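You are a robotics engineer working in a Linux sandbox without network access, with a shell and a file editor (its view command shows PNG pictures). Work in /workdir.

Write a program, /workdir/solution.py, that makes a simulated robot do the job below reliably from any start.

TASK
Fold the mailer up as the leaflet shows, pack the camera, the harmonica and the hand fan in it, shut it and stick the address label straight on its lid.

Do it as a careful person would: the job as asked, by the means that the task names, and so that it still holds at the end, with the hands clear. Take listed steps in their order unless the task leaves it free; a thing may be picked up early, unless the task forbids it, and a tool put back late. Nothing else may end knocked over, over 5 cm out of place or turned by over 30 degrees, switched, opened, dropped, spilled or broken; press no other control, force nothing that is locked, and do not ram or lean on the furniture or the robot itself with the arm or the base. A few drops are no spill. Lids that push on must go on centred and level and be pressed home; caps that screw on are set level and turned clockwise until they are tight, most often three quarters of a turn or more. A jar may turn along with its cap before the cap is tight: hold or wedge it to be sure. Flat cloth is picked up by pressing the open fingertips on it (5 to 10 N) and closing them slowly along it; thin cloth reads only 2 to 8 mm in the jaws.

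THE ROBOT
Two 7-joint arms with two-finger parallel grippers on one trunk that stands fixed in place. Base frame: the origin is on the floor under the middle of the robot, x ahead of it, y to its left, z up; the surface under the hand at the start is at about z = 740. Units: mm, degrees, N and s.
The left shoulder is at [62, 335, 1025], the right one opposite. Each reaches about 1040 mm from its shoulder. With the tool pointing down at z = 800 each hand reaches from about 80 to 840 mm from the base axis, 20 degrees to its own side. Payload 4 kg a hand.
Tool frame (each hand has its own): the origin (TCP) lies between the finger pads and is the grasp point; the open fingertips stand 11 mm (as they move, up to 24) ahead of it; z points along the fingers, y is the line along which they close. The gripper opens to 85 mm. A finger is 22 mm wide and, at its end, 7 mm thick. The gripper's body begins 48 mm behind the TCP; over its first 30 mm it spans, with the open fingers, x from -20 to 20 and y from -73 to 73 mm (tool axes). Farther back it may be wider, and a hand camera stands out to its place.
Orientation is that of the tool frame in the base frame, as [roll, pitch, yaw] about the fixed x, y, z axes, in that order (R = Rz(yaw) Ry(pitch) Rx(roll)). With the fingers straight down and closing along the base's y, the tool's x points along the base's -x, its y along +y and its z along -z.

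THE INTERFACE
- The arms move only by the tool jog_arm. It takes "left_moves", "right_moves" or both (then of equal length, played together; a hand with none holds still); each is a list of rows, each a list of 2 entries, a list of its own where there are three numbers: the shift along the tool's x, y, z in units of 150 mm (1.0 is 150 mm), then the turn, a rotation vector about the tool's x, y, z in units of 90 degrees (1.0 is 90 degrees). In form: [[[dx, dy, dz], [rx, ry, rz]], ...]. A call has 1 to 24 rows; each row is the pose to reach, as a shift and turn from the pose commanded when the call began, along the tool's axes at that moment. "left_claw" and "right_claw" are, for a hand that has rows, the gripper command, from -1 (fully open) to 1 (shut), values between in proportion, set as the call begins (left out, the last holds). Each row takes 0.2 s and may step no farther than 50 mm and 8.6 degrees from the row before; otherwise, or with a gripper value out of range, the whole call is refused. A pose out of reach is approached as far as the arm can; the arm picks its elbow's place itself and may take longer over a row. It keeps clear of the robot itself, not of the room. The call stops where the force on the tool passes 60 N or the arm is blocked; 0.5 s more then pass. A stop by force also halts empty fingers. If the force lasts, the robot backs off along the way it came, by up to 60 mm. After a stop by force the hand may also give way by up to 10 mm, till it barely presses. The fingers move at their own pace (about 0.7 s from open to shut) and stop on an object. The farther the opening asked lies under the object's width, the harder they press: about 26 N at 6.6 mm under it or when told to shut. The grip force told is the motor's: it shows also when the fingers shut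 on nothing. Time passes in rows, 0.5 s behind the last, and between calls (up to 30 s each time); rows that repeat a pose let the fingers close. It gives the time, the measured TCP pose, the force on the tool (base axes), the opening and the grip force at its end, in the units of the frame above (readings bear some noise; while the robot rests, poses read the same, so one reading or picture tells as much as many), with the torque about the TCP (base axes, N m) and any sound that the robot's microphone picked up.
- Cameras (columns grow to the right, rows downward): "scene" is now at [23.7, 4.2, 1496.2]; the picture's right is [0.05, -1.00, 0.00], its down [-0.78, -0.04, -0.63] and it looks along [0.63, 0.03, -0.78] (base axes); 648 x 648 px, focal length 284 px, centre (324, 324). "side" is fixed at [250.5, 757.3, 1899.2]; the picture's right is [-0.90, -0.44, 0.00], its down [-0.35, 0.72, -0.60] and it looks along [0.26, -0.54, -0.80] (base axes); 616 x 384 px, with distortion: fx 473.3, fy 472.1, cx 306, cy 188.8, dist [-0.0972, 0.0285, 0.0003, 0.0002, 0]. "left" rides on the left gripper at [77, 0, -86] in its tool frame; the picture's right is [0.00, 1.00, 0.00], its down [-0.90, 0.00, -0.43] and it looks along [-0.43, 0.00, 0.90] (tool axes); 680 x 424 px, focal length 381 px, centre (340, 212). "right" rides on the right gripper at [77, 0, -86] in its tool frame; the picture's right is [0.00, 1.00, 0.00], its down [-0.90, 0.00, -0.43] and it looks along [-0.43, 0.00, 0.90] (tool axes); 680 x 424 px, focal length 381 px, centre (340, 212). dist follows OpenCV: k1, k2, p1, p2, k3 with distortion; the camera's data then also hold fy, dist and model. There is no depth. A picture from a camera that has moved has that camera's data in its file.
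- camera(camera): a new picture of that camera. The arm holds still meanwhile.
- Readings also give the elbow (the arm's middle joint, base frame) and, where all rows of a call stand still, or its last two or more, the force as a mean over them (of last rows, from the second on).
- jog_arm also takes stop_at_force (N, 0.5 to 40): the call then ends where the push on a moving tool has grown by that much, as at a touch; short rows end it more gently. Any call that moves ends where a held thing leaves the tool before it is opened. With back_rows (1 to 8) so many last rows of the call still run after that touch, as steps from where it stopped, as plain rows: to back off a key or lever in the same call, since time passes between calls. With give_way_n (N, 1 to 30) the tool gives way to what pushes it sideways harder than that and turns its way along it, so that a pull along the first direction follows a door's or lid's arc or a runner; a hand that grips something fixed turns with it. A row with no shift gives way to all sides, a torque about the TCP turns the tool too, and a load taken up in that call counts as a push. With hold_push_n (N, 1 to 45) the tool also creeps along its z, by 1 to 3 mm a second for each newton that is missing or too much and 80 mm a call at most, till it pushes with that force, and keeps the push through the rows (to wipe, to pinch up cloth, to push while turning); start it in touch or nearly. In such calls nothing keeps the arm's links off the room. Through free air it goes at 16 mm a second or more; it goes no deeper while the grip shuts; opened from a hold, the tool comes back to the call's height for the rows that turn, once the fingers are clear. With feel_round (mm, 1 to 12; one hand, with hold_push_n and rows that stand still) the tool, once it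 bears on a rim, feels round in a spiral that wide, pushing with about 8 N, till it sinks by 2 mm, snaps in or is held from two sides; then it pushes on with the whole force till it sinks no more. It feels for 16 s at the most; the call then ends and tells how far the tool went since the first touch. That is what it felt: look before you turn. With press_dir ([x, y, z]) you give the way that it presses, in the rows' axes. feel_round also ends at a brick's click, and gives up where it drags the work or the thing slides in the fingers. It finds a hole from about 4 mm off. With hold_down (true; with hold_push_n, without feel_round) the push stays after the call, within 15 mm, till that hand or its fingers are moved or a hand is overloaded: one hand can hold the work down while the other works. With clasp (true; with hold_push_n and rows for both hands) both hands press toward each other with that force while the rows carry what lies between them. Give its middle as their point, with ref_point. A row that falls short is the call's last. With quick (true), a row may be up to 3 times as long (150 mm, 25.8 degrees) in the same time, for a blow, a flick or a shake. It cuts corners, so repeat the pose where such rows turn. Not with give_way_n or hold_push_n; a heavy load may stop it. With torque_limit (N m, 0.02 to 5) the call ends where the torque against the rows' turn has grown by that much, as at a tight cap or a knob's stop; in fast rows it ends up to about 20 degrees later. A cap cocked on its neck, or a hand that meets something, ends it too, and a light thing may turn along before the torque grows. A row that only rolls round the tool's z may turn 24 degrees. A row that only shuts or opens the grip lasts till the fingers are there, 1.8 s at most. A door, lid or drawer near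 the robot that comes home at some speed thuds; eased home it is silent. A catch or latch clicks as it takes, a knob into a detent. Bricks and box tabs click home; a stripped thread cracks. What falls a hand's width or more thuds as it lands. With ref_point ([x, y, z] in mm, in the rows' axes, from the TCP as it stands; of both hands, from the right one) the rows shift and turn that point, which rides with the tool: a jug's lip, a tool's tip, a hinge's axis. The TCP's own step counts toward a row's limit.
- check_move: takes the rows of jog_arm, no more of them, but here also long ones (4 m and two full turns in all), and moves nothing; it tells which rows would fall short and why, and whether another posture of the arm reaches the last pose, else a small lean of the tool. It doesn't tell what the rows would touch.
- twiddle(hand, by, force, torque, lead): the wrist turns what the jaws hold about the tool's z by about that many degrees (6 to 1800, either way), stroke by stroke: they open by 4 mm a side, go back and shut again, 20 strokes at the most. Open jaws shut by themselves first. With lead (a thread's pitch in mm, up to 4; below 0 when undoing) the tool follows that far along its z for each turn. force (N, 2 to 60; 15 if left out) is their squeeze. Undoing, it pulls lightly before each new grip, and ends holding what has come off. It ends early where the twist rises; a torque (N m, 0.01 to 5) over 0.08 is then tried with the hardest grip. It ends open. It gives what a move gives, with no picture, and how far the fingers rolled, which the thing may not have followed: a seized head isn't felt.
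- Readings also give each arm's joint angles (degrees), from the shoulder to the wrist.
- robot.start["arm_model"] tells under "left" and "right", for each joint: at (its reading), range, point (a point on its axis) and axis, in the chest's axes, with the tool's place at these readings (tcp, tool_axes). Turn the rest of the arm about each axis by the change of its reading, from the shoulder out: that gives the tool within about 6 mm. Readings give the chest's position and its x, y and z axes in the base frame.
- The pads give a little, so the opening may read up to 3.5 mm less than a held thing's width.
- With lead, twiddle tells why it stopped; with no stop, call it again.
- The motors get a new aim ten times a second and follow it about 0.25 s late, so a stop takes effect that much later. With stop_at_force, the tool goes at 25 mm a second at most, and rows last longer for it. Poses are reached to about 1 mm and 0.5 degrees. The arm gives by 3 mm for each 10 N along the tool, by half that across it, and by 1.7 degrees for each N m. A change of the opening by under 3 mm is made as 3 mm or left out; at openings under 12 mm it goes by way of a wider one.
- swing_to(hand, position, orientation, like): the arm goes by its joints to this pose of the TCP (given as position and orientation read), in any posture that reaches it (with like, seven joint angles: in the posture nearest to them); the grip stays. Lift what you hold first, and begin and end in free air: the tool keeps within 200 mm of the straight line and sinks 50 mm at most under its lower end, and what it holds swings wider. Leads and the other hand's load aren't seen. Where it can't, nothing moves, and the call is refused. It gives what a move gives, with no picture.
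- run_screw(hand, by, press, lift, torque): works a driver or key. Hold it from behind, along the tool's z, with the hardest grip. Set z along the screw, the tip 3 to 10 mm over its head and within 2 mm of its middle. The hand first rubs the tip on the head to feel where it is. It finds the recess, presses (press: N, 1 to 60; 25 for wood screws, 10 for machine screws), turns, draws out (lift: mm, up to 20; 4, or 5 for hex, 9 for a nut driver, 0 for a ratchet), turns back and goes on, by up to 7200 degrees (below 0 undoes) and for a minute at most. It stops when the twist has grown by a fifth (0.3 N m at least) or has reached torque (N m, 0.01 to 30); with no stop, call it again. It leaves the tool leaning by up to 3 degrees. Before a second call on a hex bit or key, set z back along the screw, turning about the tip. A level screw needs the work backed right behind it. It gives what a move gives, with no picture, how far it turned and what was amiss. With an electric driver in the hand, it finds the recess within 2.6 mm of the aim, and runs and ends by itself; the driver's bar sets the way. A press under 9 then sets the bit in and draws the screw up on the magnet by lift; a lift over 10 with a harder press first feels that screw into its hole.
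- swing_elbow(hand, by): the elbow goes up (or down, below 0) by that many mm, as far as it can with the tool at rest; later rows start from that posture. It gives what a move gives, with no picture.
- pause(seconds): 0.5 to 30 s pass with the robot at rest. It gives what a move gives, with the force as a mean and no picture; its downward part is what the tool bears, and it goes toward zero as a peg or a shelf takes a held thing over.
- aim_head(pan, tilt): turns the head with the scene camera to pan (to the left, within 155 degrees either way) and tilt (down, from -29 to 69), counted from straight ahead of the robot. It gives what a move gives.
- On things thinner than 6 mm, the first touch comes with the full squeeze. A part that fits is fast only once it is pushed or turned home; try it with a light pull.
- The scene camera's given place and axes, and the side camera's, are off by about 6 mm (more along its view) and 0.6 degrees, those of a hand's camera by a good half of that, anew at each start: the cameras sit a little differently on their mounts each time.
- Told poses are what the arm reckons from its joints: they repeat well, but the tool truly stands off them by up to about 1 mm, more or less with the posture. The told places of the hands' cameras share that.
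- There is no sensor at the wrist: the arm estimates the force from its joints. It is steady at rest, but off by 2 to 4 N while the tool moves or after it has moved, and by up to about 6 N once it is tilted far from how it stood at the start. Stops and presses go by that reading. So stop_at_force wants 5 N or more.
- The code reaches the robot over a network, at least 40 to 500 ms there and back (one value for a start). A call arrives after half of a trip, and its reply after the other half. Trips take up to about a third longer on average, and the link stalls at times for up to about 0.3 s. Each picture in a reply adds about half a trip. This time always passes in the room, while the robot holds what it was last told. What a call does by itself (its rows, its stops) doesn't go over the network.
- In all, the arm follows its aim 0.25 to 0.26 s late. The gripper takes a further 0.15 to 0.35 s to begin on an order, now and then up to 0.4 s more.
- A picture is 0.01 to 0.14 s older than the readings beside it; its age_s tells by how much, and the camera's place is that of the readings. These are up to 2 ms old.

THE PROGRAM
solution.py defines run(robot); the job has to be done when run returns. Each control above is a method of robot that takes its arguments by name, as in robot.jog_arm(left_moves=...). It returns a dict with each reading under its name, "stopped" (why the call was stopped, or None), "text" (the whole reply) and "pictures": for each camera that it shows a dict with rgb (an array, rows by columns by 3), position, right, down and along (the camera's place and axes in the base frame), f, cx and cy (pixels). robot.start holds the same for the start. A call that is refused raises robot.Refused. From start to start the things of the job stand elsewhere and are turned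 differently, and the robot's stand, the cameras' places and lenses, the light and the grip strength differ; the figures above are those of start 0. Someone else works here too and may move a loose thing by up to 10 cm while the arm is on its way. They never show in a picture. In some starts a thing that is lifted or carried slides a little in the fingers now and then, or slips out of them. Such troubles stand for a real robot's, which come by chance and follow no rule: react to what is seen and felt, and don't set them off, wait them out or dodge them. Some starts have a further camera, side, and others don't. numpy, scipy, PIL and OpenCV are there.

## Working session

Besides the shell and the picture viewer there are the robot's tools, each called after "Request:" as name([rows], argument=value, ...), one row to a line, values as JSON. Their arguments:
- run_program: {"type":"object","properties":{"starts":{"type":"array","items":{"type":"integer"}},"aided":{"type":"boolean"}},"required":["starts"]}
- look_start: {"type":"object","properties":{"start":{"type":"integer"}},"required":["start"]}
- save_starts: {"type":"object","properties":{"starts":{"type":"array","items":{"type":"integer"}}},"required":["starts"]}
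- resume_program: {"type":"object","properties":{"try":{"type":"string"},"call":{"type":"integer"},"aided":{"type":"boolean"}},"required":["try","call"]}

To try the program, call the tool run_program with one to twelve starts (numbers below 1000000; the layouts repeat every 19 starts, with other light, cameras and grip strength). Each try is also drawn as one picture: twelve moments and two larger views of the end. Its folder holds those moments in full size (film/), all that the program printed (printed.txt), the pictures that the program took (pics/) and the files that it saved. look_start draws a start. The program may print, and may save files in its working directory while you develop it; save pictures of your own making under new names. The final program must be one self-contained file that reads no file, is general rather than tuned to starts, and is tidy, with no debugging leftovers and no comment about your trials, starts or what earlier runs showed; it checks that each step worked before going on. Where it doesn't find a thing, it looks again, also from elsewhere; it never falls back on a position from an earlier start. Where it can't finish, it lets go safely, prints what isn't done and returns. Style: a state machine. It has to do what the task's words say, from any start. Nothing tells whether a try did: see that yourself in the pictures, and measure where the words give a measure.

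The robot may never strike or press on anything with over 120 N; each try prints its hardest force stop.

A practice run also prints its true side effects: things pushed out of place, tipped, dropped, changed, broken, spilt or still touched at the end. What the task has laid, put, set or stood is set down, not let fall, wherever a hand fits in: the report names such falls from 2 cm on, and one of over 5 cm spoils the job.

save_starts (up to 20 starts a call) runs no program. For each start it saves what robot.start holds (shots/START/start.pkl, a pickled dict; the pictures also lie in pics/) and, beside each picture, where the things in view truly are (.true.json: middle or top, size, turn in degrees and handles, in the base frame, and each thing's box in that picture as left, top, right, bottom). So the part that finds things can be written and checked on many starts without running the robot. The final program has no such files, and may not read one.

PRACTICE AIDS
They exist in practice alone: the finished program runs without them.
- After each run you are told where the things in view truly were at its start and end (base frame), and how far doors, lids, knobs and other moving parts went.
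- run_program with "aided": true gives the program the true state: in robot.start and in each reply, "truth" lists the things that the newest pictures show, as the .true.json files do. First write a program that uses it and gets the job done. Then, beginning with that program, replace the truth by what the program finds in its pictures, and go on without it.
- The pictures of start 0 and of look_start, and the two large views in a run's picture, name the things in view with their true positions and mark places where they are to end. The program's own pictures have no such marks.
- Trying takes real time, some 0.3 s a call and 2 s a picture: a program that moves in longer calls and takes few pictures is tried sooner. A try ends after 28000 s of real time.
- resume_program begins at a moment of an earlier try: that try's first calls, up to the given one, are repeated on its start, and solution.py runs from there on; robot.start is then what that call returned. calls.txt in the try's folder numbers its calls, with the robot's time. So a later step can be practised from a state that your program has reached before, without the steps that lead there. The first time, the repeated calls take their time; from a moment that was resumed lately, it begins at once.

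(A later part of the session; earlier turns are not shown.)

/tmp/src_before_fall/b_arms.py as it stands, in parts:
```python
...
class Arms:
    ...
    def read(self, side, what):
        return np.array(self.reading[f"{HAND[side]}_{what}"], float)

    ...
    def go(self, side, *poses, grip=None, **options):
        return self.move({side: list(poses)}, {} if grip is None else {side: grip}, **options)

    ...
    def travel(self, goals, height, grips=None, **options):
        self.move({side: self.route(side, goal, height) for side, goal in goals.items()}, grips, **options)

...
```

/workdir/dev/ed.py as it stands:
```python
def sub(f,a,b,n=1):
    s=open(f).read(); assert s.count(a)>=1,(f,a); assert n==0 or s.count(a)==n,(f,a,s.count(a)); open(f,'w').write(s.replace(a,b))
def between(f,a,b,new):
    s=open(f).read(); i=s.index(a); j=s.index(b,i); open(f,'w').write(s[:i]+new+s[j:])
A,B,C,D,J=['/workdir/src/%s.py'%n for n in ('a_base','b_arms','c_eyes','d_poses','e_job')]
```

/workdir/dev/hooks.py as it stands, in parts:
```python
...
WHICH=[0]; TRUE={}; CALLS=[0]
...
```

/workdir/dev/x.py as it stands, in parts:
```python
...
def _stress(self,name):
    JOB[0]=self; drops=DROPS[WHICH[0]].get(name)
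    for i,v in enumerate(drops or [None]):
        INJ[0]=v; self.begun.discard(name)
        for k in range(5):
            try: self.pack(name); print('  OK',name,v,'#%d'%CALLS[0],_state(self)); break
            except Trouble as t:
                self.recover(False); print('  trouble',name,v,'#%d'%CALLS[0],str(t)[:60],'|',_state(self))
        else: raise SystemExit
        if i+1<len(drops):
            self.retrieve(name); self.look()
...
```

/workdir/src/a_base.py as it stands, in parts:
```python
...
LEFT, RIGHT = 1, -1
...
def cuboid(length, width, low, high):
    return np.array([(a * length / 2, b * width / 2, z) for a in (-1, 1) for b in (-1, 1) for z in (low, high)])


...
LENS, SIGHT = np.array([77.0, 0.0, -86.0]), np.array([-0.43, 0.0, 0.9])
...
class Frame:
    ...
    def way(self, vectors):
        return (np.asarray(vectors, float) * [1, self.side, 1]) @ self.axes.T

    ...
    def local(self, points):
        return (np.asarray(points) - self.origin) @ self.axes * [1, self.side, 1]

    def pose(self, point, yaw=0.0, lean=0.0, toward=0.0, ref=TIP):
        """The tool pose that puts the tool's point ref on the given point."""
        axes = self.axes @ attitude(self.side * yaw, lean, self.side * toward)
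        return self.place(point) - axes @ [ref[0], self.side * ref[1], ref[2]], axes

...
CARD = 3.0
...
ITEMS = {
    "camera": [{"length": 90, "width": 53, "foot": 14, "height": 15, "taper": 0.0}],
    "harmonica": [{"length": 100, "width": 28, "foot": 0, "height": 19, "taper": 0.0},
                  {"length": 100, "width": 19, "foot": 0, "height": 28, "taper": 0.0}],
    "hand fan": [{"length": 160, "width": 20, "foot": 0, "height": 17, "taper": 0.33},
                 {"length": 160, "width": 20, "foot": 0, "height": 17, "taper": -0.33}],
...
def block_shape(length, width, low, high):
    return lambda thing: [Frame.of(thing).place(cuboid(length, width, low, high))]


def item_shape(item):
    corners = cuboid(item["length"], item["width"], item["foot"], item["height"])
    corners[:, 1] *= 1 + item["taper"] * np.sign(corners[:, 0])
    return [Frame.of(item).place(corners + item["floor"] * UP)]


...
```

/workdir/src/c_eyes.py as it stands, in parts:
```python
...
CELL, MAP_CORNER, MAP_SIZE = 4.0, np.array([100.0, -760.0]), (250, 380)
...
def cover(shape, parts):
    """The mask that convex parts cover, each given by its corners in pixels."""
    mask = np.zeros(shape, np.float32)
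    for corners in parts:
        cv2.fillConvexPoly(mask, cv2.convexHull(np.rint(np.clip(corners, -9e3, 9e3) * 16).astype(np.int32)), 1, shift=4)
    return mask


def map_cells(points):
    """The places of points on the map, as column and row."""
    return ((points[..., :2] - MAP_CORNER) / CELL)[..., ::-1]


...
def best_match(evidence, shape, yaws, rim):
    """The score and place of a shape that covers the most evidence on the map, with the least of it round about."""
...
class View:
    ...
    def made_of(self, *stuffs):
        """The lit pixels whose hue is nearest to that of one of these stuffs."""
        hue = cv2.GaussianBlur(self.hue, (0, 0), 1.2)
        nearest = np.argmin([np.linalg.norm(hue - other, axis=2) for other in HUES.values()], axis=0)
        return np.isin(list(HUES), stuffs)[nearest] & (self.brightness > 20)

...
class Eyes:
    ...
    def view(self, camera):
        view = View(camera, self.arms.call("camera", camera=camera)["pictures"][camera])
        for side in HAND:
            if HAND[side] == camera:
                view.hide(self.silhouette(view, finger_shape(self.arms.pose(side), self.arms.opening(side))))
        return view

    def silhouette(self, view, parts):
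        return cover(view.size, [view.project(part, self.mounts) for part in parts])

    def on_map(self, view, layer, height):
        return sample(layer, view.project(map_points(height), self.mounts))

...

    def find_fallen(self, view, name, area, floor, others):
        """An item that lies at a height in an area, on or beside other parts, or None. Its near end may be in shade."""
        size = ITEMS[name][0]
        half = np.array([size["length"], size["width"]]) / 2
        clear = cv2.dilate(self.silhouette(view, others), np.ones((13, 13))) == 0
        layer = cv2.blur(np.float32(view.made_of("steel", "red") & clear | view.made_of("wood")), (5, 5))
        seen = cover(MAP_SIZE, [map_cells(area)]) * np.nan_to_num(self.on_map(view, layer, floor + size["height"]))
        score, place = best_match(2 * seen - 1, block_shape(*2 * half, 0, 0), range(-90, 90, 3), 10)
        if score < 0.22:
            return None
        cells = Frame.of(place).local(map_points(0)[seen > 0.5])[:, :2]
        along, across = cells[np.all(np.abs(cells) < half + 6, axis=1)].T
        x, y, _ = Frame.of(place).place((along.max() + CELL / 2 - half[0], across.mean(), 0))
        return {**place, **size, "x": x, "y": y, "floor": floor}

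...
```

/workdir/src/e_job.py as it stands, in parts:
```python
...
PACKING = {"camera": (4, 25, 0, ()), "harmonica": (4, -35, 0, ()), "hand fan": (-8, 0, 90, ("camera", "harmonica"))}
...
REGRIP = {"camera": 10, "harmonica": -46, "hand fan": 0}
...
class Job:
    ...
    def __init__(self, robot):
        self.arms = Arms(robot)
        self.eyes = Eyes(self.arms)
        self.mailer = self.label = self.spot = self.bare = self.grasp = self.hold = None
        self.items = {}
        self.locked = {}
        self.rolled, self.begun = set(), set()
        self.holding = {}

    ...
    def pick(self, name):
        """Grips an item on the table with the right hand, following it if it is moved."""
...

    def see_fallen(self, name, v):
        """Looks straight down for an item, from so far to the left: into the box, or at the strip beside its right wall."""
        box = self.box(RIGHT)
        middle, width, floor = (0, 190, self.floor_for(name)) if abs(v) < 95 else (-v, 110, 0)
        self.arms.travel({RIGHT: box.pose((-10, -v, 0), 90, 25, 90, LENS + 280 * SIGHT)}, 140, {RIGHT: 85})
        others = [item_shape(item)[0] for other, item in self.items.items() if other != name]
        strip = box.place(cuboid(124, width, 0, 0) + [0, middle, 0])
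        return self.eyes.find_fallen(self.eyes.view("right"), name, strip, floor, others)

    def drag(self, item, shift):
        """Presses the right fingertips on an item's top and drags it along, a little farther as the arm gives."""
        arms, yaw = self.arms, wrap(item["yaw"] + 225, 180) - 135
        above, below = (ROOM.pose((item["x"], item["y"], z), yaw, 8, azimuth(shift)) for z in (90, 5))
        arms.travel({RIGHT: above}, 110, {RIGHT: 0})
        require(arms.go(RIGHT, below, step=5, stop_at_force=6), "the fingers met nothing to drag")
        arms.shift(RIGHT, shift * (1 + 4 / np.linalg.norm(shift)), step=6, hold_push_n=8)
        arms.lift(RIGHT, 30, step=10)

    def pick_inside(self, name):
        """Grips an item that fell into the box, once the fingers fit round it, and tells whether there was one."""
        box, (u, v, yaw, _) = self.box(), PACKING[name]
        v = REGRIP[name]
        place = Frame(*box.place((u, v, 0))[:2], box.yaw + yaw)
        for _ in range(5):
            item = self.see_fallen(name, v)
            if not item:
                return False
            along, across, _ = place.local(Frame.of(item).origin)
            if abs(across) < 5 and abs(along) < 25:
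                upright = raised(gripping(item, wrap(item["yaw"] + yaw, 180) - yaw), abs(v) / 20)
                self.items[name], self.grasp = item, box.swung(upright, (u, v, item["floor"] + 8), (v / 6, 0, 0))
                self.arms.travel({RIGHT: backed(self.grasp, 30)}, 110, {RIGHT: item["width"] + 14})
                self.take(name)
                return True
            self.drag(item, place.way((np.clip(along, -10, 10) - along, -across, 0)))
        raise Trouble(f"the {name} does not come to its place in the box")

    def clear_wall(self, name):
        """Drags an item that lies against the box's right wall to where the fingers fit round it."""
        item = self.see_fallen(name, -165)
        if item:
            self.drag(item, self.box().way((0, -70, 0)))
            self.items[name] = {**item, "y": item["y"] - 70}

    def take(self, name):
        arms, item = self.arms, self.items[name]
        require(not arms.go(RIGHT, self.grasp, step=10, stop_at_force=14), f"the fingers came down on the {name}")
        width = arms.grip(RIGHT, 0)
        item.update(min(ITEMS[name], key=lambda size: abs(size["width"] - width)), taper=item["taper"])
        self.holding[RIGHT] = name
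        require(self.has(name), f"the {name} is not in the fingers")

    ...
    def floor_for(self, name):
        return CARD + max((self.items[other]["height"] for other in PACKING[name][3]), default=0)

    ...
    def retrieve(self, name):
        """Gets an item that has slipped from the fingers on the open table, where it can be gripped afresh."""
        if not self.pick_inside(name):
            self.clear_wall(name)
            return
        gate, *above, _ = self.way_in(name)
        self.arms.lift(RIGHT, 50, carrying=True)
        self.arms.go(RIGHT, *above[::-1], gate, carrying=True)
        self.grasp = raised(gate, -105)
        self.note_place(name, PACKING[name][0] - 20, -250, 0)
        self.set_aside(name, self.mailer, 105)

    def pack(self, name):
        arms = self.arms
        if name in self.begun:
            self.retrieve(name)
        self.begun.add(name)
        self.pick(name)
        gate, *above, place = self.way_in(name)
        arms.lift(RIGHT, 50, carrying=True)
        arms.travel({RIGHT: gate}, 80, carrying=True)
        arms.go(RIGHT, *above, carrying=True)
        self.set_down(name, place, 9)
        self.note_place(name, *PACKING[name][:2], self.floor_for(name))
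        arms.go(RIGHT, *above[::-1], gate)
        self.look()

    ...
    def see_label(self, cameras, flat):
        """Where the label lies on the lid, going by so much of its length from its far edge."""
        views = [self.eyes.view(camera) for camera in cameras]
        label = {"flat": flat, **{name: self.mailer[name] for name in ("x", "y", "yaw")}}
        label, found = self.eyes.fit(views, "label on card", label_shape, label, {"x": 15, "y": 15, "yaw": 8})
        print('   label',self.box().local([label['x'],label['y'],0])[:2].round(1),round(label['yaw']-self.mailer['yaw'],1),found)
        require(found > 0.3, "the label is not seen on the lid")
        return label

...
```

Request:
resume_program(try="100_start55", call=247, aided=true)

```text
start 55: the program ran to its end; ended at 574 s after 23 calls; force stops 0; side effects: none; picture: runs/113_start55/film.png
truly, at the start (base frame, mm): mailer middle [553.0, 98.0, 741.0], turned -121.0 degrees; camera middle [383.0, -189.0, 750.0], turned 70.0 degrees; mailer inside top [557.0, 96.0, 743.0], turned -121.0 degrees; harmonica middle [440.0, -339.0, 749.0], turned 68.0 degrees; hand fan middle [601.0, -383.0, 748.0], turned -161.0 degrees; address label middle [618.0, 420.0, 815.0], turned -71.0 degrees; mailer left front ear middle [536.0, 258.0, 741.0], turned to -0.0 degrees (shut 90.0, open 0.0); mailer front wall middle [469.0, 148.0, 741.0], turned to 0.0 degrees (shut 90.0, open 0.0); mailer right inner wall middle [444.0, -85.0, 741.0], turned to 0.0 degrees (shut 90.0, open 0.0); mailer left outer wall middle [624.0, 216.0, 741.0], turned to 0.0 degrees (shut 90.0, open 0.0); mailer right back ear middle [571.0, -62.0, 741.0], turned to 0.0 degrees (shut 90.0, open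 0.0); mailer right wall top middle [463.0, -53.0, 741.0], turned to 0.0 degrees (shut 90.0, open 0.0); mailer left wall top middle [643.0, 249.0, 741.0], turned to 0.0 degrees (shut 90.0, open 0.0); mailer right outer wall middle [483.0, -21.0, 741.0], turned to 0.0 degrees (shut 90.0, open 0.0); mailer right lid wing middle [661.0, -104.0, 741.0], turned to 0.0 degrees (shut 90.0, open 0.0); mailer left inner wall middle [663.0, 281.0, 741.0], turned to 0.0 degrees (shut 90.0, open 0.0)
truly, at the end (base frame, mm): mailer middle [461.0, 7.0, 741.0], turned -91.0 degrees; camera middle [464.0, 34.0, 753.0], turned 180.0 degrees; mailer inside top [465.0, 7.0, 743.0], turned -91.0 degrees; harmonica middle [440.0, -339.0, 749.0], turned 68.0 degrees; hand fan middle [601.0, -383.0, 748.0], turned -161.0 degrees; address label middle [618.0, 420.0, 815.0], turned -71.0 degrees; mailer right lid wing middle [537.0, -112.0, 873.0], turned to 5.3 degrees (shut 90.0, open 0.0); mailer left lid wing middle [542.0, 124.0, 872.0], turned to 0.8 degrees (shut 90.0, open 0.0); mailer tuck flap middle [563.0, 6.0, 962.0], turned to -0.3 degrees (shut 90.0, open 0.0); mailer right wall top middle [460.0, -93.0, 811.0], turned to 90.0 degrees (shut 90.0, open 0.0); mailer left wall top middle [462.0, 107.0, 811.0], turned to 89.3 degrees (shut 90.0, open 0.0); mailer right outer wall middle [460.0, -97.0, 776.0], turned to 89.6 degrees (shut 90.0, open 0.0); mailer left outer wall middle [462.0, 110.0, 776.0], turned to 89.6 degrees (shut 90.0, open 0.0); mailer right inner wall middle [460.0, -89.0, 777.0], turned to 89.4 degrees (shut 90.0, open 0.0); mailer lid middle [540.0, 6.0, 871.0], turned to -12.9 degrees (shut 90.0, open 0.0); mailer left inner wall middle [462.0, 103.0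, 777.0], turned to 90.1 degrees (shut 90.0, open 0.0)
truly, parts that move: mailer left front ear turns from 90 (shut) to 0 (open) degrees: -0 at the start, -0 to -0 on the way, -0 at the end; mailer front wall turns from 90 (shut) to 0 (open) degrees: 0 at the start, 0 to 90.1 on the way, 90.1 at the end; mailer right inner wall turns from 90 (shut) to 0 (open) degrees: 0 at the start, 0 to 89.4 on the way, 89.4 at the end; mailer left outer wall turns from 90 (shut) to 0 (open) degrees: 0 at the start, 0 to 89.6 on the way, 89.6 at the end; mailer right back ear turns from 90 (shut) to 0 (open) degrees: 0 at the start, 0 to 89.6 on the way, 89.6 at the end; mailer right wall top turns from 90 (shut) to 0 (open) degrees: 0 at the start, 0 to 90 on the way, 90 at the end; mailer left wall top turns from 90 (shut) to 0 (open) degrees: 0 at the start, 0 to 89.3 on the way, 89.3 at the end; mailer right outer wall turns from 90 (shut) to 0 (open) degrees: 0 at the start, 0 to 89.6 on the way, 89.6 at the end
  OK camera None #268 era[-3, 28, 13] y0 t0
Traceback (most recent call last):
  File "solution.py", line 1826, in run
    try: _run(robot)
         ~~~~^^^^^^^
  File "solution.py", line 1700, in run
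    action(job, *arguments)
    ~~~~~~^^^^^^^^^^^^^^^^^
  File "solution.py", line 1802, in f
    try: return action(job,*a)
                ~~~~~~^^^^^^^^
  File "solution.py", line 1779, in _stress
    if i+1<len(drops):
           ~~~^^^^^^^
TypeError: object of type 'NoneType' has no len()

FAILS []
```

```bash
cd /workdir; for d in $(ls -d runs/*|tail -4); do echo == $d; grep -av '^  #' $d/out.txt; done
```

```text
== runs/110_start47
pack the camera #248 t556
  trouble camera 20 #272 injected | era[-6, 14, 13] y0 t0
  OK camera 20 #303 era[3, 24, 13] y0 t0
pack the harmonica #305 t665
  OK harmonica None #322 era[3, 23, 13] y0 t0 ica[5, -37, 12] y0 t0
Traceback (most recent call last):
  File "solution.py", line 1826, in run
    try: _run(robot)
         ~~~~^^^^^^^
  File "solution.py", line 1700, in run
    action(job, *arguments)
    ~~~~~~^^^^^^^^^^^^^^^^^
  File "solution.py", line 1802, in f
    try: return action(job,*a)
                ~~~~~~^^^^^^^^
  File "solution.py", line 1779, in _stress
    if i+1<len(drops):
           ~~~^^^^^^^
TypeError: object of type 'NoneType' has no len()

== runs/111_start49
pack the camera #247 t456
  OK camera None #271 era[7, 24, 13] y-1 t0
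Traceback (most recent call last):
  File "solution.py", line 1826, in run
    try: _run(robot)
         ~~~~^^^^^^^
  File "solution.py", line 1700, in run
    action(job, *arguments)
    ~~~~~~^^^^^^^^^^^^^^^^^
  File "solution.py", line 1802, in f
    try: return action(job,*a)
                ~~~~~~^^^^^^^^
  File "solution.py", line 1779, in _stress
    if i+1<len(drops):
           ~~~^^^^^^^
TypeError: object of type 'NoneType' has no len()

== runs/112_start53
pack the camera #247 t492
  OK camera None #264 era[5, 25, 13] y0 t0
Traceback (most recent call last):
  File "solution.py", line 1826, in run
    try: _run(robot)
         ~~~~^^^^^^^
  File "solution.py", line 1700, in run
    action(job, *arguments)
    ~~~~~~^^^^^^^^^^^^^^^^^
  File "solution.py", line 1802, in f
    try: return action(job,*a)
                ~~~~~~^^^^^^^^
  File "solution.py", line 1779, in _stress
    if i+1<len(drops):
           ~~~^^^^^^^
TypeError: object of type 'NoneType' has no len()

== runs/113_start55
pack the camera #247 t528
  OK camera None #268 era[-3, 28, 13] y0 t0
Traceback (most recent call last):
  File "solution.py", line 1826, in run
    try: _run(robot)
         ~~~~^^^^^^^
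  File "solution.py", line 1700, in run
    action(job, *arguments)
    ~~~~~~^^^^^^^^^^^^^^^^^
  File "solution.py", line 1802, in f
    try: return action(job,*a)
                ~~~~~~^^^^^^^^
  File "solution.py", line 1779, in _stress
    if i+1<len(drops):
           ~~~^^^^^^^
TypeError: object of type 'NoneType' has no len()
```

```bash
cd /workdir; sed -i 's/if i+1<len(drops):/if i+1<len(drops or []):/' dev/drops.py; ls runs/086_start7 | head -50; grep -av '^  #' runs/086_start7/out.txt | tail -20; sed -n 258,275p runs/086_start7/calls.txt | cut -c1-200; cat runs/086_start7/printed.txt | tail -5
```

```text
calls.txt
ck_0000.pkl
ck_0015.pkl
ck_0037.pkl
ck_0063.pkl
ck_0080.pkl
ck_0096.pkl
ck_0118.pkl
ck_0129.pkl
ck_0150.pkl
ck_0187.pkl
ck_0218.pkl
ck_0238.pkl
ck_0255.pkl
ck_0275.pkl
ck_0296.pkl
ck_0313.pkl
film
film.png
log.jsonl
out.txt
pics
printed.txt
solution.py
raise the front wall #15 t26
raise the back wall #37 t78
set the front wall upright #63 t126
fold the right ears in #80 t167
fold the left ears in #96 t201
raise the left wall #118 t241
raise the right wall #129 t262
lock the left wall #150 t297
lock the right wall #187 t366
press the walls home #218 t424
pack the camera #238 t449
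pack the harmonica #255 t478
  TROUBLE #264 stopped in row 5 (right hand): the held thing left the tool; the commanded pose is now the measured one
pack the harmonica #275 t512
  TROUBLE #286 the harmonica is not in the fingers
pack the harmonica #296 t552
  TROUBLE #303 the harmonica is not in the fingers
pack the harmonica #313 t582
  TROUBLE #320 the harmonica is not in the fingers
Stopped because the harmonica is not in the fingers. Not done: pack the harmonica, pack the hand fan, fold the right wing, fold the left wing, fold the tuck flap, shut the lid, peel the label, lay the label on, press the label down.
258 485.9 s jog_arm
259 486.0 s camera
260 489.0 s jog_arm
261 490.4 s jog_arm
262 491.5 s jog_arm
263 495.7 s jog_arm
264 497.1 s jog_arm
265 498.5 s jog_arm
266 499.9 s jog_arm
267 501.3 s jog_arm
268 503.4 s jog_arm
269 504.6 s swing_to
270 508.1 s jog_arm
271 509.0 s swing_to
272 511.8 s jog_arm
273 511.9 s camera
274 512.0 s camera
275 512.1 s camera
  #330 [459 -18 2.0] err -0 -0 1 lid=-11 Rwing=7
Stopped because the harmonica is not in the fingers. Not done: pack the harmonica, pack the hand fan, fold the right wing, fold th
FAILS ['pack the harmonica: stopped in row 5 (right hand): the held thing left the tool; the comma', 'pack the harmonica: the harmonica is not in the fingers', 'pack the harmonica: the harmonica is not in the fingers', 'pack the harmonica: the harmonica is not in the fingers']
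```

```bash
cd /workdir; cp dev/drops.py dev/x.py; cat >> dev/x.py <<'EOF'
DROPS=[{'harmonica':[-45]},{'hand fan':[-60]},{'hand fan':[-190]}]
EOF
python3 dev/b.py 100_start49,100_start53,100_start55 "pack the harmonica" x=x stop="fold the right wing"
```

```text
resume 100_start49 call 261 pack the harmonica
resume 100_start53 call 264 pack the harmonica
resume 100_start55 call 264 pack the harmonica
```

Request:
resume_program(try="100_start49", call=261, aided=true)

```text
start 49: the program ran to its end; ended at 726 s after 169 calls; force stops 0; side effects: none; picture: runs/114_start49/film.png
truly, at the start (base frame, mm): mailer middle [554.0, 13.0, 741.0], turned -41.0 degrees; camera middle [572.0, -248.0, 750.0], turned -179.0 degrees; mailer inside top [557.0, 16.0, 743.0], turned -41.0 degrees; harmonica middle [621.0, -343.0, 749.0], turned 55.0 degrees; hand fan middle [741.0, -315.0, 748.0], turned 103.0 degrees; address label middle [663.0, 395.0, 815.0], turned -109.0 degrees; mailer left back ear middle [521.0, 171.0, 741.0], turned to 0.0 degrees (shut 90.0, open 0.0); mailer left outer wall middle [450.0, 103.0, 741.0], turned to 0.0 degrees (shut 90.0, open 0.0); mailer left lid wing middle [594.0, 238.0, 741.0], turned to 0.0 degrees (shut 90.0, open 0.0); mailer left wall top middle [421.0, 128.0, 741.0], turned to 0.0 degrees (shut 90.0, open 0.0); mailer left inner wall middle [393.0, 153.0, 741.0], turned to 0.0 degrees (shut 90.0, open 0.0); mailer back wall middle [619.0, 87.0, 741.0], turned to -0.0 degrees (shut 90.0, open 0.0); mailer lid middle [682.0, 160.0, 741.0], turned to -0.0 degrees (shut 90.0, open 0.0); mailer left front ear middle [393.0, 24.0, 741.0], turned to -0.0 degrees (shut 90.0, open 0.0); mailer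 tuck flap middle [744.0, 231.0, 741.0], turned to -0.0 degrees (shut 90.0, open 0.0); mailer front wall middle [490.0, -61.0, 741.0], turned to 0.0 degrees (shut 90.0, open 0.0)
truly, at the end (base frame, mm): mailer middle [463.0, -5.0, 741.0], turned -92.0 degrees; camera middle [447.0, 12.0, 753.0], turned 178.0 degrees; mailer inside top [467.0, -5.0, 743.0], turned -92.0 degrees; harmonica middle [463.0, -39.0, 752.0], turned 177.0 degrees; hand fan middle [469.0, -3.0, 770.0], turned 88.0 degrees; address label middle [663.0, 395.0, 815.0], turned -109.0 degrees; mailer right lid wing middle [536.0, -126.0, 872.0], turned to 4.5 degrees (shut 90.0, open 0.0); mailer left lid wing middle [546.0, 110.0, 872.0], turned to 0.8 degrees (shut 90.0, open 0.0); mailer tuck flap middle [564.0, -9.0, 962.0], turned to -0.6 degrees (shut 90.0, open 0.0); mailer right wall top middle [459.0, -105.0, 811.0], turned to 88.7 degrees (shut 90.0, open 0.0); mailer left wall top middle [466.0, 95.0, 811.0], turned to 88.4 degrees (shut 90.0, open 0.0); mailer lid middle [542.0, -8.0, 871.0], turned to -12.6 degrees (shut 90.0, open 0.0); mailer right outer wall middle [459.0, -109.0, 776.0], turned to 89.6 degrees (shut 90.0, open 0.0); mailer right inner wall middle [459.0, -102.0, 777.0], turned to 90.7 degrees (shut 90.0, open 0.0); mailer right back ear middle [495.0, -107.0, 775.0], turned to 89.6 degrees (shut 90.0, open 0.0); mailer left outer wall middle [466.0, 98.0, 776.0], turned to 89.6 degrees (shut 90.0, open 0.0)
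truly, parts that move: mailer left back ear turns from 90 (shut) to 0 (open) degrees: 0 at the start, 0 to 89.6 on the way, 89.6 at the end; mailer left outer wall turns from 90 (shut) to 0 (open) degrees: 0 at the start, 0 to 89.6 on the way, 89.6 at the end; mailer left lid wing turns from 90 (shut) to 0 (open) degrees: 0 at the start, 0 to 0.8 on the way, 0.8 at the end; mailer left wall top turns from 90 (shut) to 0 (open) degrees: 0 at the start, 0 to 88.4 on the way, 88.4 at the end; mailer left inner wall turns from 90 (shut) to 0 (open) degrees: 0 at the start, 0 to 91 on the way, 91 at the end; mailer back wall turns from 90 (shut) to 0 (open) degrees: -0 at the start, -0 to 89.3 on the way, 89.1 at the end; mailer lid turns from 90 (shut) to 0 (open) degrees: -0 at the start, -19.2 to -0 on the way, -12.6 at the end; mailer left front ear turns from 90 (shut) to 0 (open) degrees: -0 at the start, -0 to 89.6 on the way, 89.6 at the end
  OK hand fan -190 #431 era[-14, 15, 13] y-1 t0 ica[3, -36, 12] y-2 t0 fan[9, 0, 30] y88 t2
fold the right wing #433 t725
FAILS []
```

Request:
resume_program(try="100_start53", call=264, aided=true)

```text
start 53: the program ran to its end; ended at 675 s after 94 calls; force stops 0; side effects: hand fan was let fall 4 cm into its place; picture: runs/115_start53/film.png
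truly, at the start (base frame, mm): mailer middle [511.0, -111.0, 741.0], turned -75.0 degrees; camera middle [534.0, -526.0, 750.0], turned 28.0 degrees; mailer inside top [515.0, -110.0, 743.0], turned -75.0 degrees; harmonica middle [771.0, -255.0, 749.0], turned -160.0 degrees; hand fan middle [818.0, -376.0, 748.0], turned -127.0 degrees; address label middle [555.0, 316.0, 815.0], turned -71.0 degrees; mailer left front ear middle [384.0, -11.0, 741.0], turned to -0.0 degrees (shut 90.0, open 0.0); mailer left wall top middle [466.0, 60.0, 741.0], turned to 0.0 degrees (shut 90.0, open 0.0); mailer left inner wall middle [457.0, 96.0, 741.0], turned to 0.0 degrees (shut 90.0, open 0.0); mailer left outer wall middle [476.0, 23.0, 741.0], turned to 0.0 degrees (shut 90.0, open 0.0); mailer right inner wall middle [565.0, -317.0, 741.0], turned to 0.0 degrees (shut 90.0, open 0.0); mailer right front ear middle [449.0, -260.0, 741.0], turned to -0.0 degrees (shut 90.0, open 0.0); mailer right wall top middle [555.0, -281.0, 741.0], turned to 0.0 degrees (shut 90.0, open 0.0); mailer right outer wall middle [546.0, -244.0, 741.0], turned to 0.0 degrees (shut 90.0, open 0.0); mailer front wall middle [416.0, -135.0, 741.0], turned to 0.0 degrees (shut 90.0, open 0.0); mailer left back ear middle [572.0, 39.0, 741.0], turned to 0.0 degrees (shut 90.0, open 0.0)
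truly, at the end (base frame, mm): mailer middle [461.0, 9.0, 741.0], turned -90.0 degrees; camera middle [466.0, 34.0, 753.0], turned 180.0 degrees; mailer inside top [465.0, 9.0, 743.0], turned -90.0 degrees; harmonica middle [464.0, -26.0, 752.0], turned 0.0 degrees; hand fan middle [453.0, 9.0, 771.0], turned -90.0 degrees; address label middle [555.0, 316.0, 815.0], turned -71.0 degrees; mailer right lid wing middle [540.0, -109.0, 872.0], turned to 5.0 degrees (shut 90.0, open 0.0); mailer left lid wing middle [542.0, 127.0, 872.0], turned to 0.8 degrees (shut 90.0, open 0.0); mailer tuck flap middle [566.0, 9.0, 961.0], turned to -0.2 degrees (shut 90.0, open 0.0); mailer right wall top middle [461.0, -91.0, 810.0], turned to 90.5 degrees (shut 90.0, open 0.0); mailer left wall top middle [462.0, 109.0, 811.0], turned to 89.8 degrees (shut 90.0, open 0.0); mailer right outer wall middle [461.0, -95.0, 776.0], turned to 89.6 degrees (shut 90.0, open 0.0); mailer left outer wall middle [462.0, 112.0, 776.0], turned to 89.6 degrees (shut 90.0, open 0.0); mailer right inner wall middle [461.0, -87.0, 776.0], turned to 88.9 degrees (shut 90.0, open 0.0); mailer left inner wall middle [462.0, 105.0, 777.0], turned to 89.6 degrees (shut 90.0, open 0.0); mailer lid middle [542.0, 9.0, 871.0], turned to -13.4 degrees (shut 90.0, open 0.0)
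truly, parts that move: mailer left front ear turns from 90 (shut) to 0 (open) degrees: -0 at the start, -0 to 89.6 on the way, 89.6 at the end; mailer left wall top turns from 90 (shut) to 0 (open) degrees: 0 at the start, 0 to 89.8 on the way, 89.8 at the end; mailer left inner wall turns from 90 (shut) to 0 (open) degrees: 0 at the start, 0 to 89.6 on the way, 89.6 at the end; mailer left outer wall turns from 90 (shut) to 0 (open) degrees: 0 at the start, 0 to 89.6 on the way, 89.6 at the end; mailer right inner wall turns from 90 (shut) to 0 (open) degrees: 0 at the start, 0 to 88.9 on the way, 88.9 at the end; mailer right front ear turns from 90 (shut) to 0 (open) degrees: -0 at the start, -0 to 89.6 on the way, 89.6 at the end; mailer right wall top turns from 90 (shut) to 0 (open) degrees: 0 at the start, 0 to 90.5 on the way, 90.5 at the end; mailer right outer wall turns from 90 (shut) to 0 (open) degrees: 0 at the start, 0 to 89.6 on the way, 89.6 at the end
  OK hand fan -60 #356 era[5, 25, 13] y0 t0 ica[3, -35, 12] y0 t0 fan[-8, 0, 31] y-89 t1
fold the right wing #358 t673
FAILS []
```

Request:
resume_program(try="100_start55", call=264, aided=true)

```text
start 55: the program ran to its end; ended at 1011 s after 267 calls; force stops 0; side effects: none; picture: runs/116_start55/film.png
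truly, at the start (base frame, mm): mailer middle [553.0, 98.0, 741.0], turned -121.0 degrees; camera middle [383.0, -189.0, 750.0], turned 70.0 degrees; mailer inside top [557.0, 96.0, 743.0], turned -121.0 degrees; harmonica middle [440.0, -339.0, 749.0], turned 68.0 degrees; hand fan middle [601.0, -383.0, 748.0], turned -161.0 degrees; address label middle [618.0, 420.0, 815.0], turned -71.0 degrees; mailer left front ear middle [536.0, 258.0, 741.0], turned to -0.0 degrees (shut 90.0, open 0.0); mailer front wall middle [469.0, 148.0, 741.0], turned to 0.0 degrees (shut 90.0, open 0.0); mailer right inner wall middle [444.0, -85.0, 741.0], turned to 0.0 degrees (shut 90.0, open 0.0); mailer left outer wall middle [624.0, 216.0, 741.0], turned to 0.0 degrees (shut 90.0, open 0.0); mailer right back ear middle [571.0, -62.0, 741.0], turned to 0.0 degrees (shut 90.0, open 0.0); mailer right wall top middle [463.0, -53.0, 741.0], turned to 0.0 degrees (shut 90.0, open 0.0); mailer left wall top middle [643.0, 249.0, 741.0], turned to 0.0 degrees (shut 90.0, open 0.0); mailer right outer wall middle [483.0, -21.0, 741.0], turned to 0.0 degrees (shut 90.0, open 0.0); mailer right lid wing middle [661.0, -104.0, 741.0], turned to 0.0 degrees (shut 90.0, open 0.0); mailer left inner wall middle [663.0, 281.0, 741.0], turned to 0.0 degrees (shut 90.0, open 0.0)
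truly, at the end (base frame, mm): mailer middle [542.0, 1.0, 741.0], turned -94.0 degrees; camera middle [560.0, 26.0, 753.0], turned 176.0 degrees; mailer inside top [546.0, 1.0, 743.0], turned -94.0 degrees; harmonica middle [551.0, -20.0, 752.0], turned 172.0 degrees; hand fan middle [434.0, -182.0, 748.0], turned -95.0 degrees; address label middle [618.0, 420.0, 815.0], turned -71.0 degrees; mailer right lid wing middle [609.0, -122.0, 873.0], turned to 5.3 degrees (shut 90.0, open 0.0); mailer left lid wing middle [628.0, 113.0, 872.0], turned to 0.8 degrees (shut 90.0, open 0.0); mailer right wall top middle [534.0, -99.0, 811.0], turned to 90.0 degrees (shut 90.0, open 0.0); mailer tuck flap middle [640.0, -6.0, 962.0], turned to -0.3 degrees (shut 90.0, open 0.0); mailer left wall top middle [549.0, 101.0, 811.0], turned to 89.3 degrees (shut 90.0, open 0.0); mailer right outer wall middle [534.0, -102.0, 776.0], turned to 89.6 degrees (shut 90.0, open 0.0); mailer right inner wall middle [535.0, -95.0, 777.0], turned to 89.4 degrees (shut 90.0, open 0.0); mailer left outer wall middle [549.0, 105.0, 776.0], turned to 89.6 degrees (shut 90.0, open 0.0); mailer lid middle [620.0, -4.0, 871.0], turned to -11.9 degrees (shut 90.0, open 0.0); mailer left inner wall middle [549.0, 98.0, 777.0], turned to 90.1 degrees (shut 90.0, open 0.0)
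truly, parts that move: mailer left front ear turns from 90 (shut) to 0 (open) degrees: -0 at the start, -0 to 89.6 on the way, 89.6 at the end; mailer front wall turns from 90 (shut) to 0 (open) degrees: 0 at the start, 0 to 90.1 on the way, 90.1 at the end; mailer right inner wall turns from 90 (shut) to 0 (open) degrees: 0 at the start, 0 to 89.4 on the way, 89.4 at the end; mailer left outer wall turns from 90 (shut) to 0 (open) degrees: 0 at the start, 0 to 89.6 on the way, 89.6 at the end; mailer right back ear turns from 90 (shut) to 0 (open) degrees: 0 at the start, 0 to 89.6 on the way, 89.6 at the end; mailer right wall top turns from 90 (shut) to 0 (open) degrees: 0 at the start, 0 to 90 on the way, 90 at the end; mailer left wall top turns from 90 (shut) to 0 (open) degrees: 0 at the start, 0 to 89.3 on the way, 89.3 at the end; mailer right outer wall turns from 90 (shut) to 0 (open) degrees: 0 at the start, 0 to 89.6 on the way, 89.6 at the end
  #529 [542 3 -4.1] err -0 2 -0 lid=-12 Rwing=5
  trouble hand fan -190 #529 the hand fan does not come to its place in the box | era[16, 24, 13] y0 t0 ica[11, -22, 12] y-3 t0 fan[-95, -192, 8] y89 t0
FAILS []
```

```bash
cd /workdir; for d in $(ls -d runs/*|tail -3); do echo == $d; grep -av '^  #' $d/out.txt; done
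```

```text
== runs/114_start49
pack the harmonica #264 t480
  OK harmonica None #291 era[6, 22, 13] y0 t0 ica[4, -37, 12] y-1 t0
pack the hand fan #293 t520
  trouble hand fan -190 #325 injected | era[6, 22, 13] y0 t0 ica[4, -37, 12] y-1 t0 fan[-24, -194, 8] y89 t0
    drag [-25.   6.] 3 by [17.  0.]
      -> era[20, 25, 13] y0 t0 ica[5, -37, 12] y-1 t0 fan[-24, -194, 8] y89 t0
    drag [-18.  10.] 0 by [10. -0.]
      -> era[31, 25, 13] y-1 t0 ica[15, -36, 12] y-2 t0 fan[-24, -194, 8] y89 t0
    drag [-17.  15.] -3 by [ 9. -5.]
      -> era[34, 24, 13] y0 t0 ica[18, -37, 12] y-2 t0 fan[-24, -194, 8] y89 t0
    drag [-17.  14.] -3 by [ 9. -4.]
      -> era[47, 20, 13] y0 t0 ica[30, -40, 12] y-3 t0 fan[-24, -194, 8] y89 t0
    drag [51. 25.] -87 by [-59. -16.]
      -> era[3, 10, 13] y-1 t0 ica[18, -43, 12] y-3 t0 fan[-24, -194, 8] y89 t0
  trouble hand fan -190 #381 the hand fan does not come to its place in the box | era[-13, 16, 13] y0 t0 ica[3, -37, 12] y-1 t0 fan[-32, -190, 8] y-88 t0
    drag [ 3. 17.] -51 by [-11.  -7.]
      -> era[-14, 15, 13] y0 t0 ica[2, -37, 12] y-1 t0 fan[-32, -190, 8] y-88 t0
    drag [ 4. 15.] -51 by [-12.  -5.]
      -> era[-29, 9, 13] y0 t0 ica[-12, -41, 12] y-1 t0 fan[-33, -193, 8] y-88 t0
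    drag [ -35. -141.] -90 by [ -2. -70.]
      -> era[-29, 9, 13] y0 t0 ica[-12, -41, 12] y-1 t0
  OK hand fan -190 #431 era[-14, 15, 13] y-1 t0 ica[3, -36, 12] y-2 t0 fan[9, 0, 30] y88 t2
fold the right wing #433 t725
== runs/115_start53
pack the harmonica #264 t523
  OK harmonica None #281 era[5, 24, 13] y0 t0 ica[3, -35, 12] y0 t0
pack the hand fan #283 t554
  trouble hand fan -60 #307 injected | era[5, 24, 13] y0 t0 ica[3, -35, 12] y0 t0 fan[-20, -33, 58] y-89 t20
    drag [-23. -16.] -90 by [15.  6.]
      -> era[5, 24, 13] y0 t0 ica[3, -35, 12] y0 t0 fan[-16, -31, 58] y-88 t19
    drag [-20. -16.] -87 by [12.  6.]
      -> era[5, 24, 13] y0 t0 ica[3, -35, 12] y0 t0 fan[-9, -15, 31] y-89 t1
  OK hand fan -60 #356 era[5, 25, 13] y0 t0 ica[3, -35, 12] y0 t0 fan[-8, 0, 31] y-89 t1
fold the right wing #358 t673
== runs/116_start55
pack the harmonica #264 t562
  OK harmonica None #287 era[5, 25, 13] y0 t0 ica[7, -34, 12] y0 t0
pack the hand fan #289 t599
  trouble hand fan -190 #313 injected | era[5, 25, 13] y0 t0 ica[7, -34, 12] y0 t0 fan[-26, -191, 8] y85 t0
    drag [-34.   9.] 6 by [26. -0.]
      -> era[30, 26, 13] y-1 t0 ica[20, -34, 12] y-1 t0 fan[-26, -191, 8] y85 t0
    drag [-15.  16.] -3 by [ 7. -7.]
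      -> era[31, 25, 13] y-1 t0 ica[21, -35, 12] y-1 t0 fan[-26, -191, 8] y85 t0
    drag [-15.  16.] -3 by [ 7. -6.]
      -> era[32, 24, 13] y0 t0 ica[22, -35, 12] y-1 t0 fan[-26, -191, 8] y85 t0
    drag [-15.  14.] -3 by [ 7. -4.]
      -> era[33, 23, 13] y0 t0 ica[23, -36, 12] y-1 t0 fan[-26, -191, 8] y85 t0
    drag [-15.  13.] -3 by [ 7. -3.]
      -> era[35, 23, 13] y0 t0 ica[25, -36, 12] y-1 t0 fan[-26, -191, 8] y85 t0
  trouble hand fan -190 #367 the hand fan does not come to its place in the box | era[16, 25, 13] y0 t0 ica[6, -34, 12] y0 t0 fan[-41, -190, 8] y86 t0
    drag [-26.  10.] 3 by [18. -1.]
      -> era[31, 26, 13] y0 t0 ica[20, -34, 12] y-1 t0 fan[-41, -190, 8] y86 t0
    drag [-15.  15.] -3 by [ 6. -5.]
      -> era[33, 25, 13] y0 t0 ica[22, -35, 12] y-1 t0 fan[-41, -190, 8] y86 t0
    drag [-15.  10.] 3 by [ 7. -0.]
      -> era[34, 25, 13] y0 t0 ica[23, -34, 12] y-1 t0 fan[-41, -190, 8] y86 t0
    drag [-15.  15.] -3 by [ 6. -5.]
      -> era[35, 24, 13] y0 t0 ica[24, -35, 12] y-1 t0 fan[-41, -190, 8] y86 t0
    drag [-15.  14.] -3 by [ 6. -4.]
      -> era[36, 24, 13] y0 t0 ica[25, -36, 12] y-1 t0 fan[-41, -190, 8] y86 t0
  trouble hand fan -190 #421 the hand fan does not come to its place in the box | era[16, 25, 13] y1 t0 ica[6, -35, 12] y0 t0 fan[-58, -190, 8] y87 t0
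    drag [-26.  14.] -3 by [18. -4.]
      -> era[29, 23, 13] y0 t0 ica[18, -36, 12] y0 t0 fan[-58, -190, 8] y87 t0
    drag [-14.   7.] 3 by [ 6. -0.]
      -> era[31, 23, 13] y0 t0 ica[20, -35, 12] y0 t0 fan[-58, -190, 8] y87 t0
    drag [-14.  12.] -3 by [ 6. -2.]
      -> era[32, 22, 13] y0 t0 ica[21, -36, 12] y0 t0 fan[-58, -190, 8] y87 t0
    drag [-14.   7.] 3 by [ 6. -0.]
      -> era[33, 23, 13] y0 t0 ica[22, -36, 12] y0 t0 fan[-58, -190, 8] y87 t0
    drag [-14.   7.] 3 by [ 6. -0.]
      -> era[35, 24, 13] y0 t0 ica[24, -36, 12] y0 t0 fan[-58, -190, 8] y87 t0
  trouble hand fan -190 #475 the hand fan does not come to its place in the box | era[16, 25, 13] y0 t0 ica[6, -35, 12] y0 t0 fan[-75, -189, 8] y87 t0
    drag [-24.   9.] 3 by [16. -1.]
      -> era[31, 24, 13] y-1 t0 ica[19, -34, 12] y-2 t0 fan[-75, -189, 8] y87 t0
    drag [-22. -27.] -6 by [15. 16.]
      -> era[32, 24, 13] y-1 t0 ica[26, -25, 12] y-3 t0 fan[-75, -189, 8] y87 t0
    drag [-23. -22.] -3 by [16. 11.]
      -> era[34, 25, 13] y-1 t0 ica[28, -22, 12] y-5 t0 fan[-75, -189, 8] y87 t0
    drag [-22. -15.] -6 by [15.  4.]
      -> era[37, 25, 13] y-1 t0 ica[31, -22, 12] y-5 t0 fan[-75, -189, 8] y87 t0
    drag [-22. -15.] -6 by [15.  4.]
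      -> era[40, 25, 13] y-1 t0 ica[34, -22, 12] y-5 t0 fan[-75, -189, 8] y87 t0
  trouble hand fan -190 #529 the hand fan does not come to its place in the box | era[16, 24, 13] y0 t0 ica[11, -22, 12] y-3 t0 fan[-95, -192, 8] y89 t0
```

```bash
cd /workdir; python3 - <<'EOF'
exec(open('dev/ed.py').read())
between(C,'    def find_fallen(','        if score < 0.22:','''    def find_fallen(self, view, name, area, floor, yaw, others):
        """An item that lies in an area at a height, turned by about that yaw, or None. Its near end may be in shade."""
        size = ITEMS[name][0]
        half = np.array([size["length"], size["width"]]) / 2
        clear = cv2.dilate(self.silhouette(view, others), np.ones((13, 13))) == 0
        layer = view.made_of("steel", "red") & clear | view.made_of("wood") & (clear | (floor > CARD))
        seen = np.nan_to_num(self.on_map(view, cv2.blur(np.float32(layer), (5, 5)), floor + size["height"]))
        seen *= cover(MAP_SIZE, [map_cells(area)])
        score, place = best_match(2 * seen - 1, block_shape(*2 * half, 0, 0), yaw + np.arange(-45, 46, 3), 10)
''')
between(J,'    def see_fallen(','    def drag(','''    def see_fallen(self, name, v):
        """Looks straight down for an item, from so far to the left: into the box, or on the table to its right."""
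        box = self.box(RIGHT)
        length, width, middle, floor = (124, 190, 0, self.floor_for(name)) if abs(v) < 95 else (200, 210, 215, 0)
        self.arms.travel({RIGHT: box.pose((-10, -v, 0), 90, 25, 90, LENS + 280 * SIGHT)}, 140, {RIGHT: 85})
        others = [item_shape(item)[0] for other, item in self.items.items() if other != name]
        area = box.place(cuboid(length, width, 0, 0) + [0, middle, 0])
        return self.eyes.find_fallen(self.eyes.view("right"), name, area, floor, box.yaw + PACKING[name][2], others)

''')
between(J,'    def clear_wall(','    def take(','''    def clear_wall(self, name):
        """Tells whether an item lies to the right of the box, and drags it to where the fingers fit round it."""
        item = self.see_fallen(name, -190)
        if item:
            nearest = self.box().local(item_shape(item)[0])[:, 1].max()
            distance = max(0, nearest + 175)
            if distance > 10:
                self.drag(item, self.box().way((0, -distance, 0)))
            self.items[name] = {**item, "y": item["y"] - distance}
        return bool(item)

''')
sub(J,'''        """Gets an item that has slipped from the fingers on the open table, where it can be gripped afresh."""
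        if not self.pick_inside(name):
            self.clear_wall(name)
            return
''','''        """Gets an item that fell in or beside the box on the open table, where it can be gripped afresh."""
        if self.clear_wall(name) or not self.pick_inside(name):
            return
''')
sub(J,'''        if name in self.begun:
            self.retrieve(name)
        self.begun.add(name)
        self.pick(name)
''','''        if name in self.brought:
            self.retrieve(name)
        self.pick(name)
        self.brought.discard(name)
''')
sub(J,'''        arms.travel({RIGHT: gate}, 80, carrying=True)
        arms.go(RIGHT, *above, carrying=True)
''','''        arms.travel({RIGHT: gate}, 80, carrying=True)
        self.brought.add(name)
        arms.go(RIGHT, *above, carrying=True)
''')
sub(J,'self.rolled, self.begun = set(), set()','self.rolled, self.brought = set(), set()')
sub(J,'''        """Grips an item that fell into the box, once the fingers fit round it, and tells whether there was one."""
        box, (u, v, yaw, _) = self.box(), PACKING[name]
        v = REGRIP[name]
''','''        """Grips an item that fell into the box, once the fingers fit round it, and tells whether there was one."""
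        box, (u, _, yaw, _), v = self.box(), PACKING[name], REGRIP[name]
''')
sub(J,'''        print('   label',self.box().local([label['x'],label['y'],0])[:2].round(1),round(label['yaw']-self.mailer['yaw'],1),found)
''','')
sub('dev/drops.py','self.begun.discard','self.brought.discard')
sub('dev/drops.py','DROPS[WHICH[0]].get(name)','DROPS.get(name)')
EOF
cat > dev/drop.sh <<'EOF'
#!/bin/bash
# dev/drop.sh RUN "state" "DROPS dict" [stop]
cd /workdir; cp dev/drops.py dev/x.py; echo "DROPS=$3" >> dev/x.py
python3 dev/b.py $1 "$2" x=x stop="${4:-fold the right wing}"
EOF
chmod +x dev/drop.sh; dev/drop.sh 100_start55 "pack the hand fan" "{}"; dev/drop.sh 100_start53 "pack the hand fan" "{}"; dev/drop.sh 100_start49 "pack the harmonica" "{'harmonica':[-45,-235],'hand fan':[-190]}"
```

```text
resume 100_start55 call 287 pack the hand fan
resume 100_start53 call 281 pack the hand fan
resume 100_start49 call 261 pack the harmonica
```

Request:
resume_program(try="100_start49", call=261, aided=true)

```text
start 49: the program ran to its end; ended at 884 s after 304 calls; force stops 0; side effects: left harmonica was dropped, not set down; harmonica was let fall 9 cm into its place; picture: runs/117_start49/film.png
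truly, at the start (base frame, mm): mailer middle [554.0, 13.0, 741.0], turned -41.0 degrees; camera middle [572.0, -248.0, 750.0], turned -179.0 degrees; mailer inside top [557.0, 16.0, 743.0], turned -41.0 degrees; harmonica middle [621.0, -343.0, 749.0], turned 55.0 degrees; hand fan middle [741.0, -315.0, 748.0], turned 103.0 degrees; address label middle [663.0, 395.0, 815.0], turned -109.0 degrees; mailer left back ear middle [521.0, 171.0, 741.0], turned to 0.0 degrees (shut 90.0, open 0.0); mailer left outer wall middle [450.0, 103.0, 741.0], turned to 0.0 degrees (shut 90.0, open 0.0); mailer left lid wing middle [594.0, 238.0, 741.0], turned to 0.0 degrees (shut 90.0, open 0.0); mailer left wall top middle [421.0, 128.0, 741.0], turned to 0.0 degrees (shut 90.0, open 0.0); mailer left inner wall middle [393.0, 153.0, 741.0], turned to 0.0 degrees (shut 90.0, open 0.0); mailer back wall middle [619.0, 87.0, 741.0], turned to -0.0 degrees (shut 90.0, open 0.0); mailer lid middle [682.0, 160.0, 741.0], turned to -0.0 degrees (shut 90.0, open 0.0); mailer left front ear middle [393.0, 24.0, 741.0], turned to -0.0 degrees (shut 90.0, open 0.0); mailer tuck flap middle [744.0, 231.0, 741.0], turned to -0.0 degrees (shut 90.0, open 0.0); mailer front wall middle [490.0, -61.0, 741.0], turned to 0.0 degrees (shut 90.0, open 0.0)
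truly, at the end (base frame, mm): mailer middle [462.0, 5.0, 741.0], turned -90.0 degrees; camera middle [466.0, 30.0, 753.0], turned 179.0 degrees; mailer inside top [466.0, 5.0, 743.0], turned -90.0 degrees; harmonica middle [465.0, -33.0, 752.0], turned 175.0 degrees; hand fan middle [741.0, -315.0, 748.0], turned 103.0 degrees; address label middle [663.0, 395.0, 815.0], turned -109.0 degrees; mailer right lid wing middle [539.0, -113.0, 873.0], turned to 5.0 degrees (shut 90.0, open 0.0); mailer left lid wing middle [541.0, 123.0, 872.0], turned to 0.8 degrees (shut 90.0, open 0.0); mailer tuck flap middle [563.0, 5.0, 962.0], turned to -0.6 degrees (shut 90.0, open 0.0); mailer right wall top middle [462.0, -95.0, 811.0], turned to 88.7 degrees (shut 90.0, open 0.0); mailer left wall top middle [462.0, 105.0, 811.0], turned to 88.4 degrees (shut 90.0, open 0.0); mailer right outer wall middle [462.0, -99.0, 776.0], turned to 89.6 degrees (shut 90.0, open 0.0); mailer left outer wall middle [462.0, 108.0, 776.0], turned to 89.6 degrees (shut 90.0, open 0.0); mailer right inner wall middle [462.0, -92.0, 777.0], turned to 90.7 degrees (shut 90.0, open 0.0); mailer left inner wall middle [462.0, 101.0, 777.0], turned to 91.0 degrees (shut 90.0, open 0.0); mailer lid middle [541.0, 5.0, 871.0], turned to -12.5 degrees (shut 90.0, open 0.0)
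truly, parts that move: mailer left back ear turns from 90 (shut) to 0 (open) degrees: 0 at the start, 0 to 0 on the way, 0 at the end; mailer left outer wall turns from 90 (shut) to 0 (open) degrees: 0 at the start, 0 to 89.6 on the way, 89.6 at the end; mailer left lid wing turns from 90 (shut) to 0 (open) degrees: 0 at the start, 0 to 0.8 on the way, 0.8 at the end; mailer left wall top turns from 90 (shut) to 0 (open) degrees: 0 at the start, 0 to 88.4 on the way, 88.4 at the end; mailer left inner wall turns from 90 (shut) to 0 (open) degrees: 0 at the start, 0 to 91 on the way, 91 at the end; mailer back wall turns from 90 (shut) to 0 (open) degrees: -0 at the start, -0 to 89.3 on the way, 89.3 at the end; mailer lid turns from 90 (shut) to 0 (open) degrees: -0 at the start, -12.5 to -0 on the way, -12.5 at the end; mailer left front ear turns from 90 (shut) to 0 (open) degrees: -0 at the start, -0 to 89.6 on the way, 89.6 at the end
  #563 [462 6 -0.1] err 0 1 -0 lid=-13 Rwing=5
  trouble harmonica -45 #563 the harmonica was not found | era[4, 24, 13] y0 t0 ica[3, -39, 12] y-4 t0
FAILS ['pack the harmonica: stopped in row 1 (right hand): the held thing left the tool; the comma']
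```

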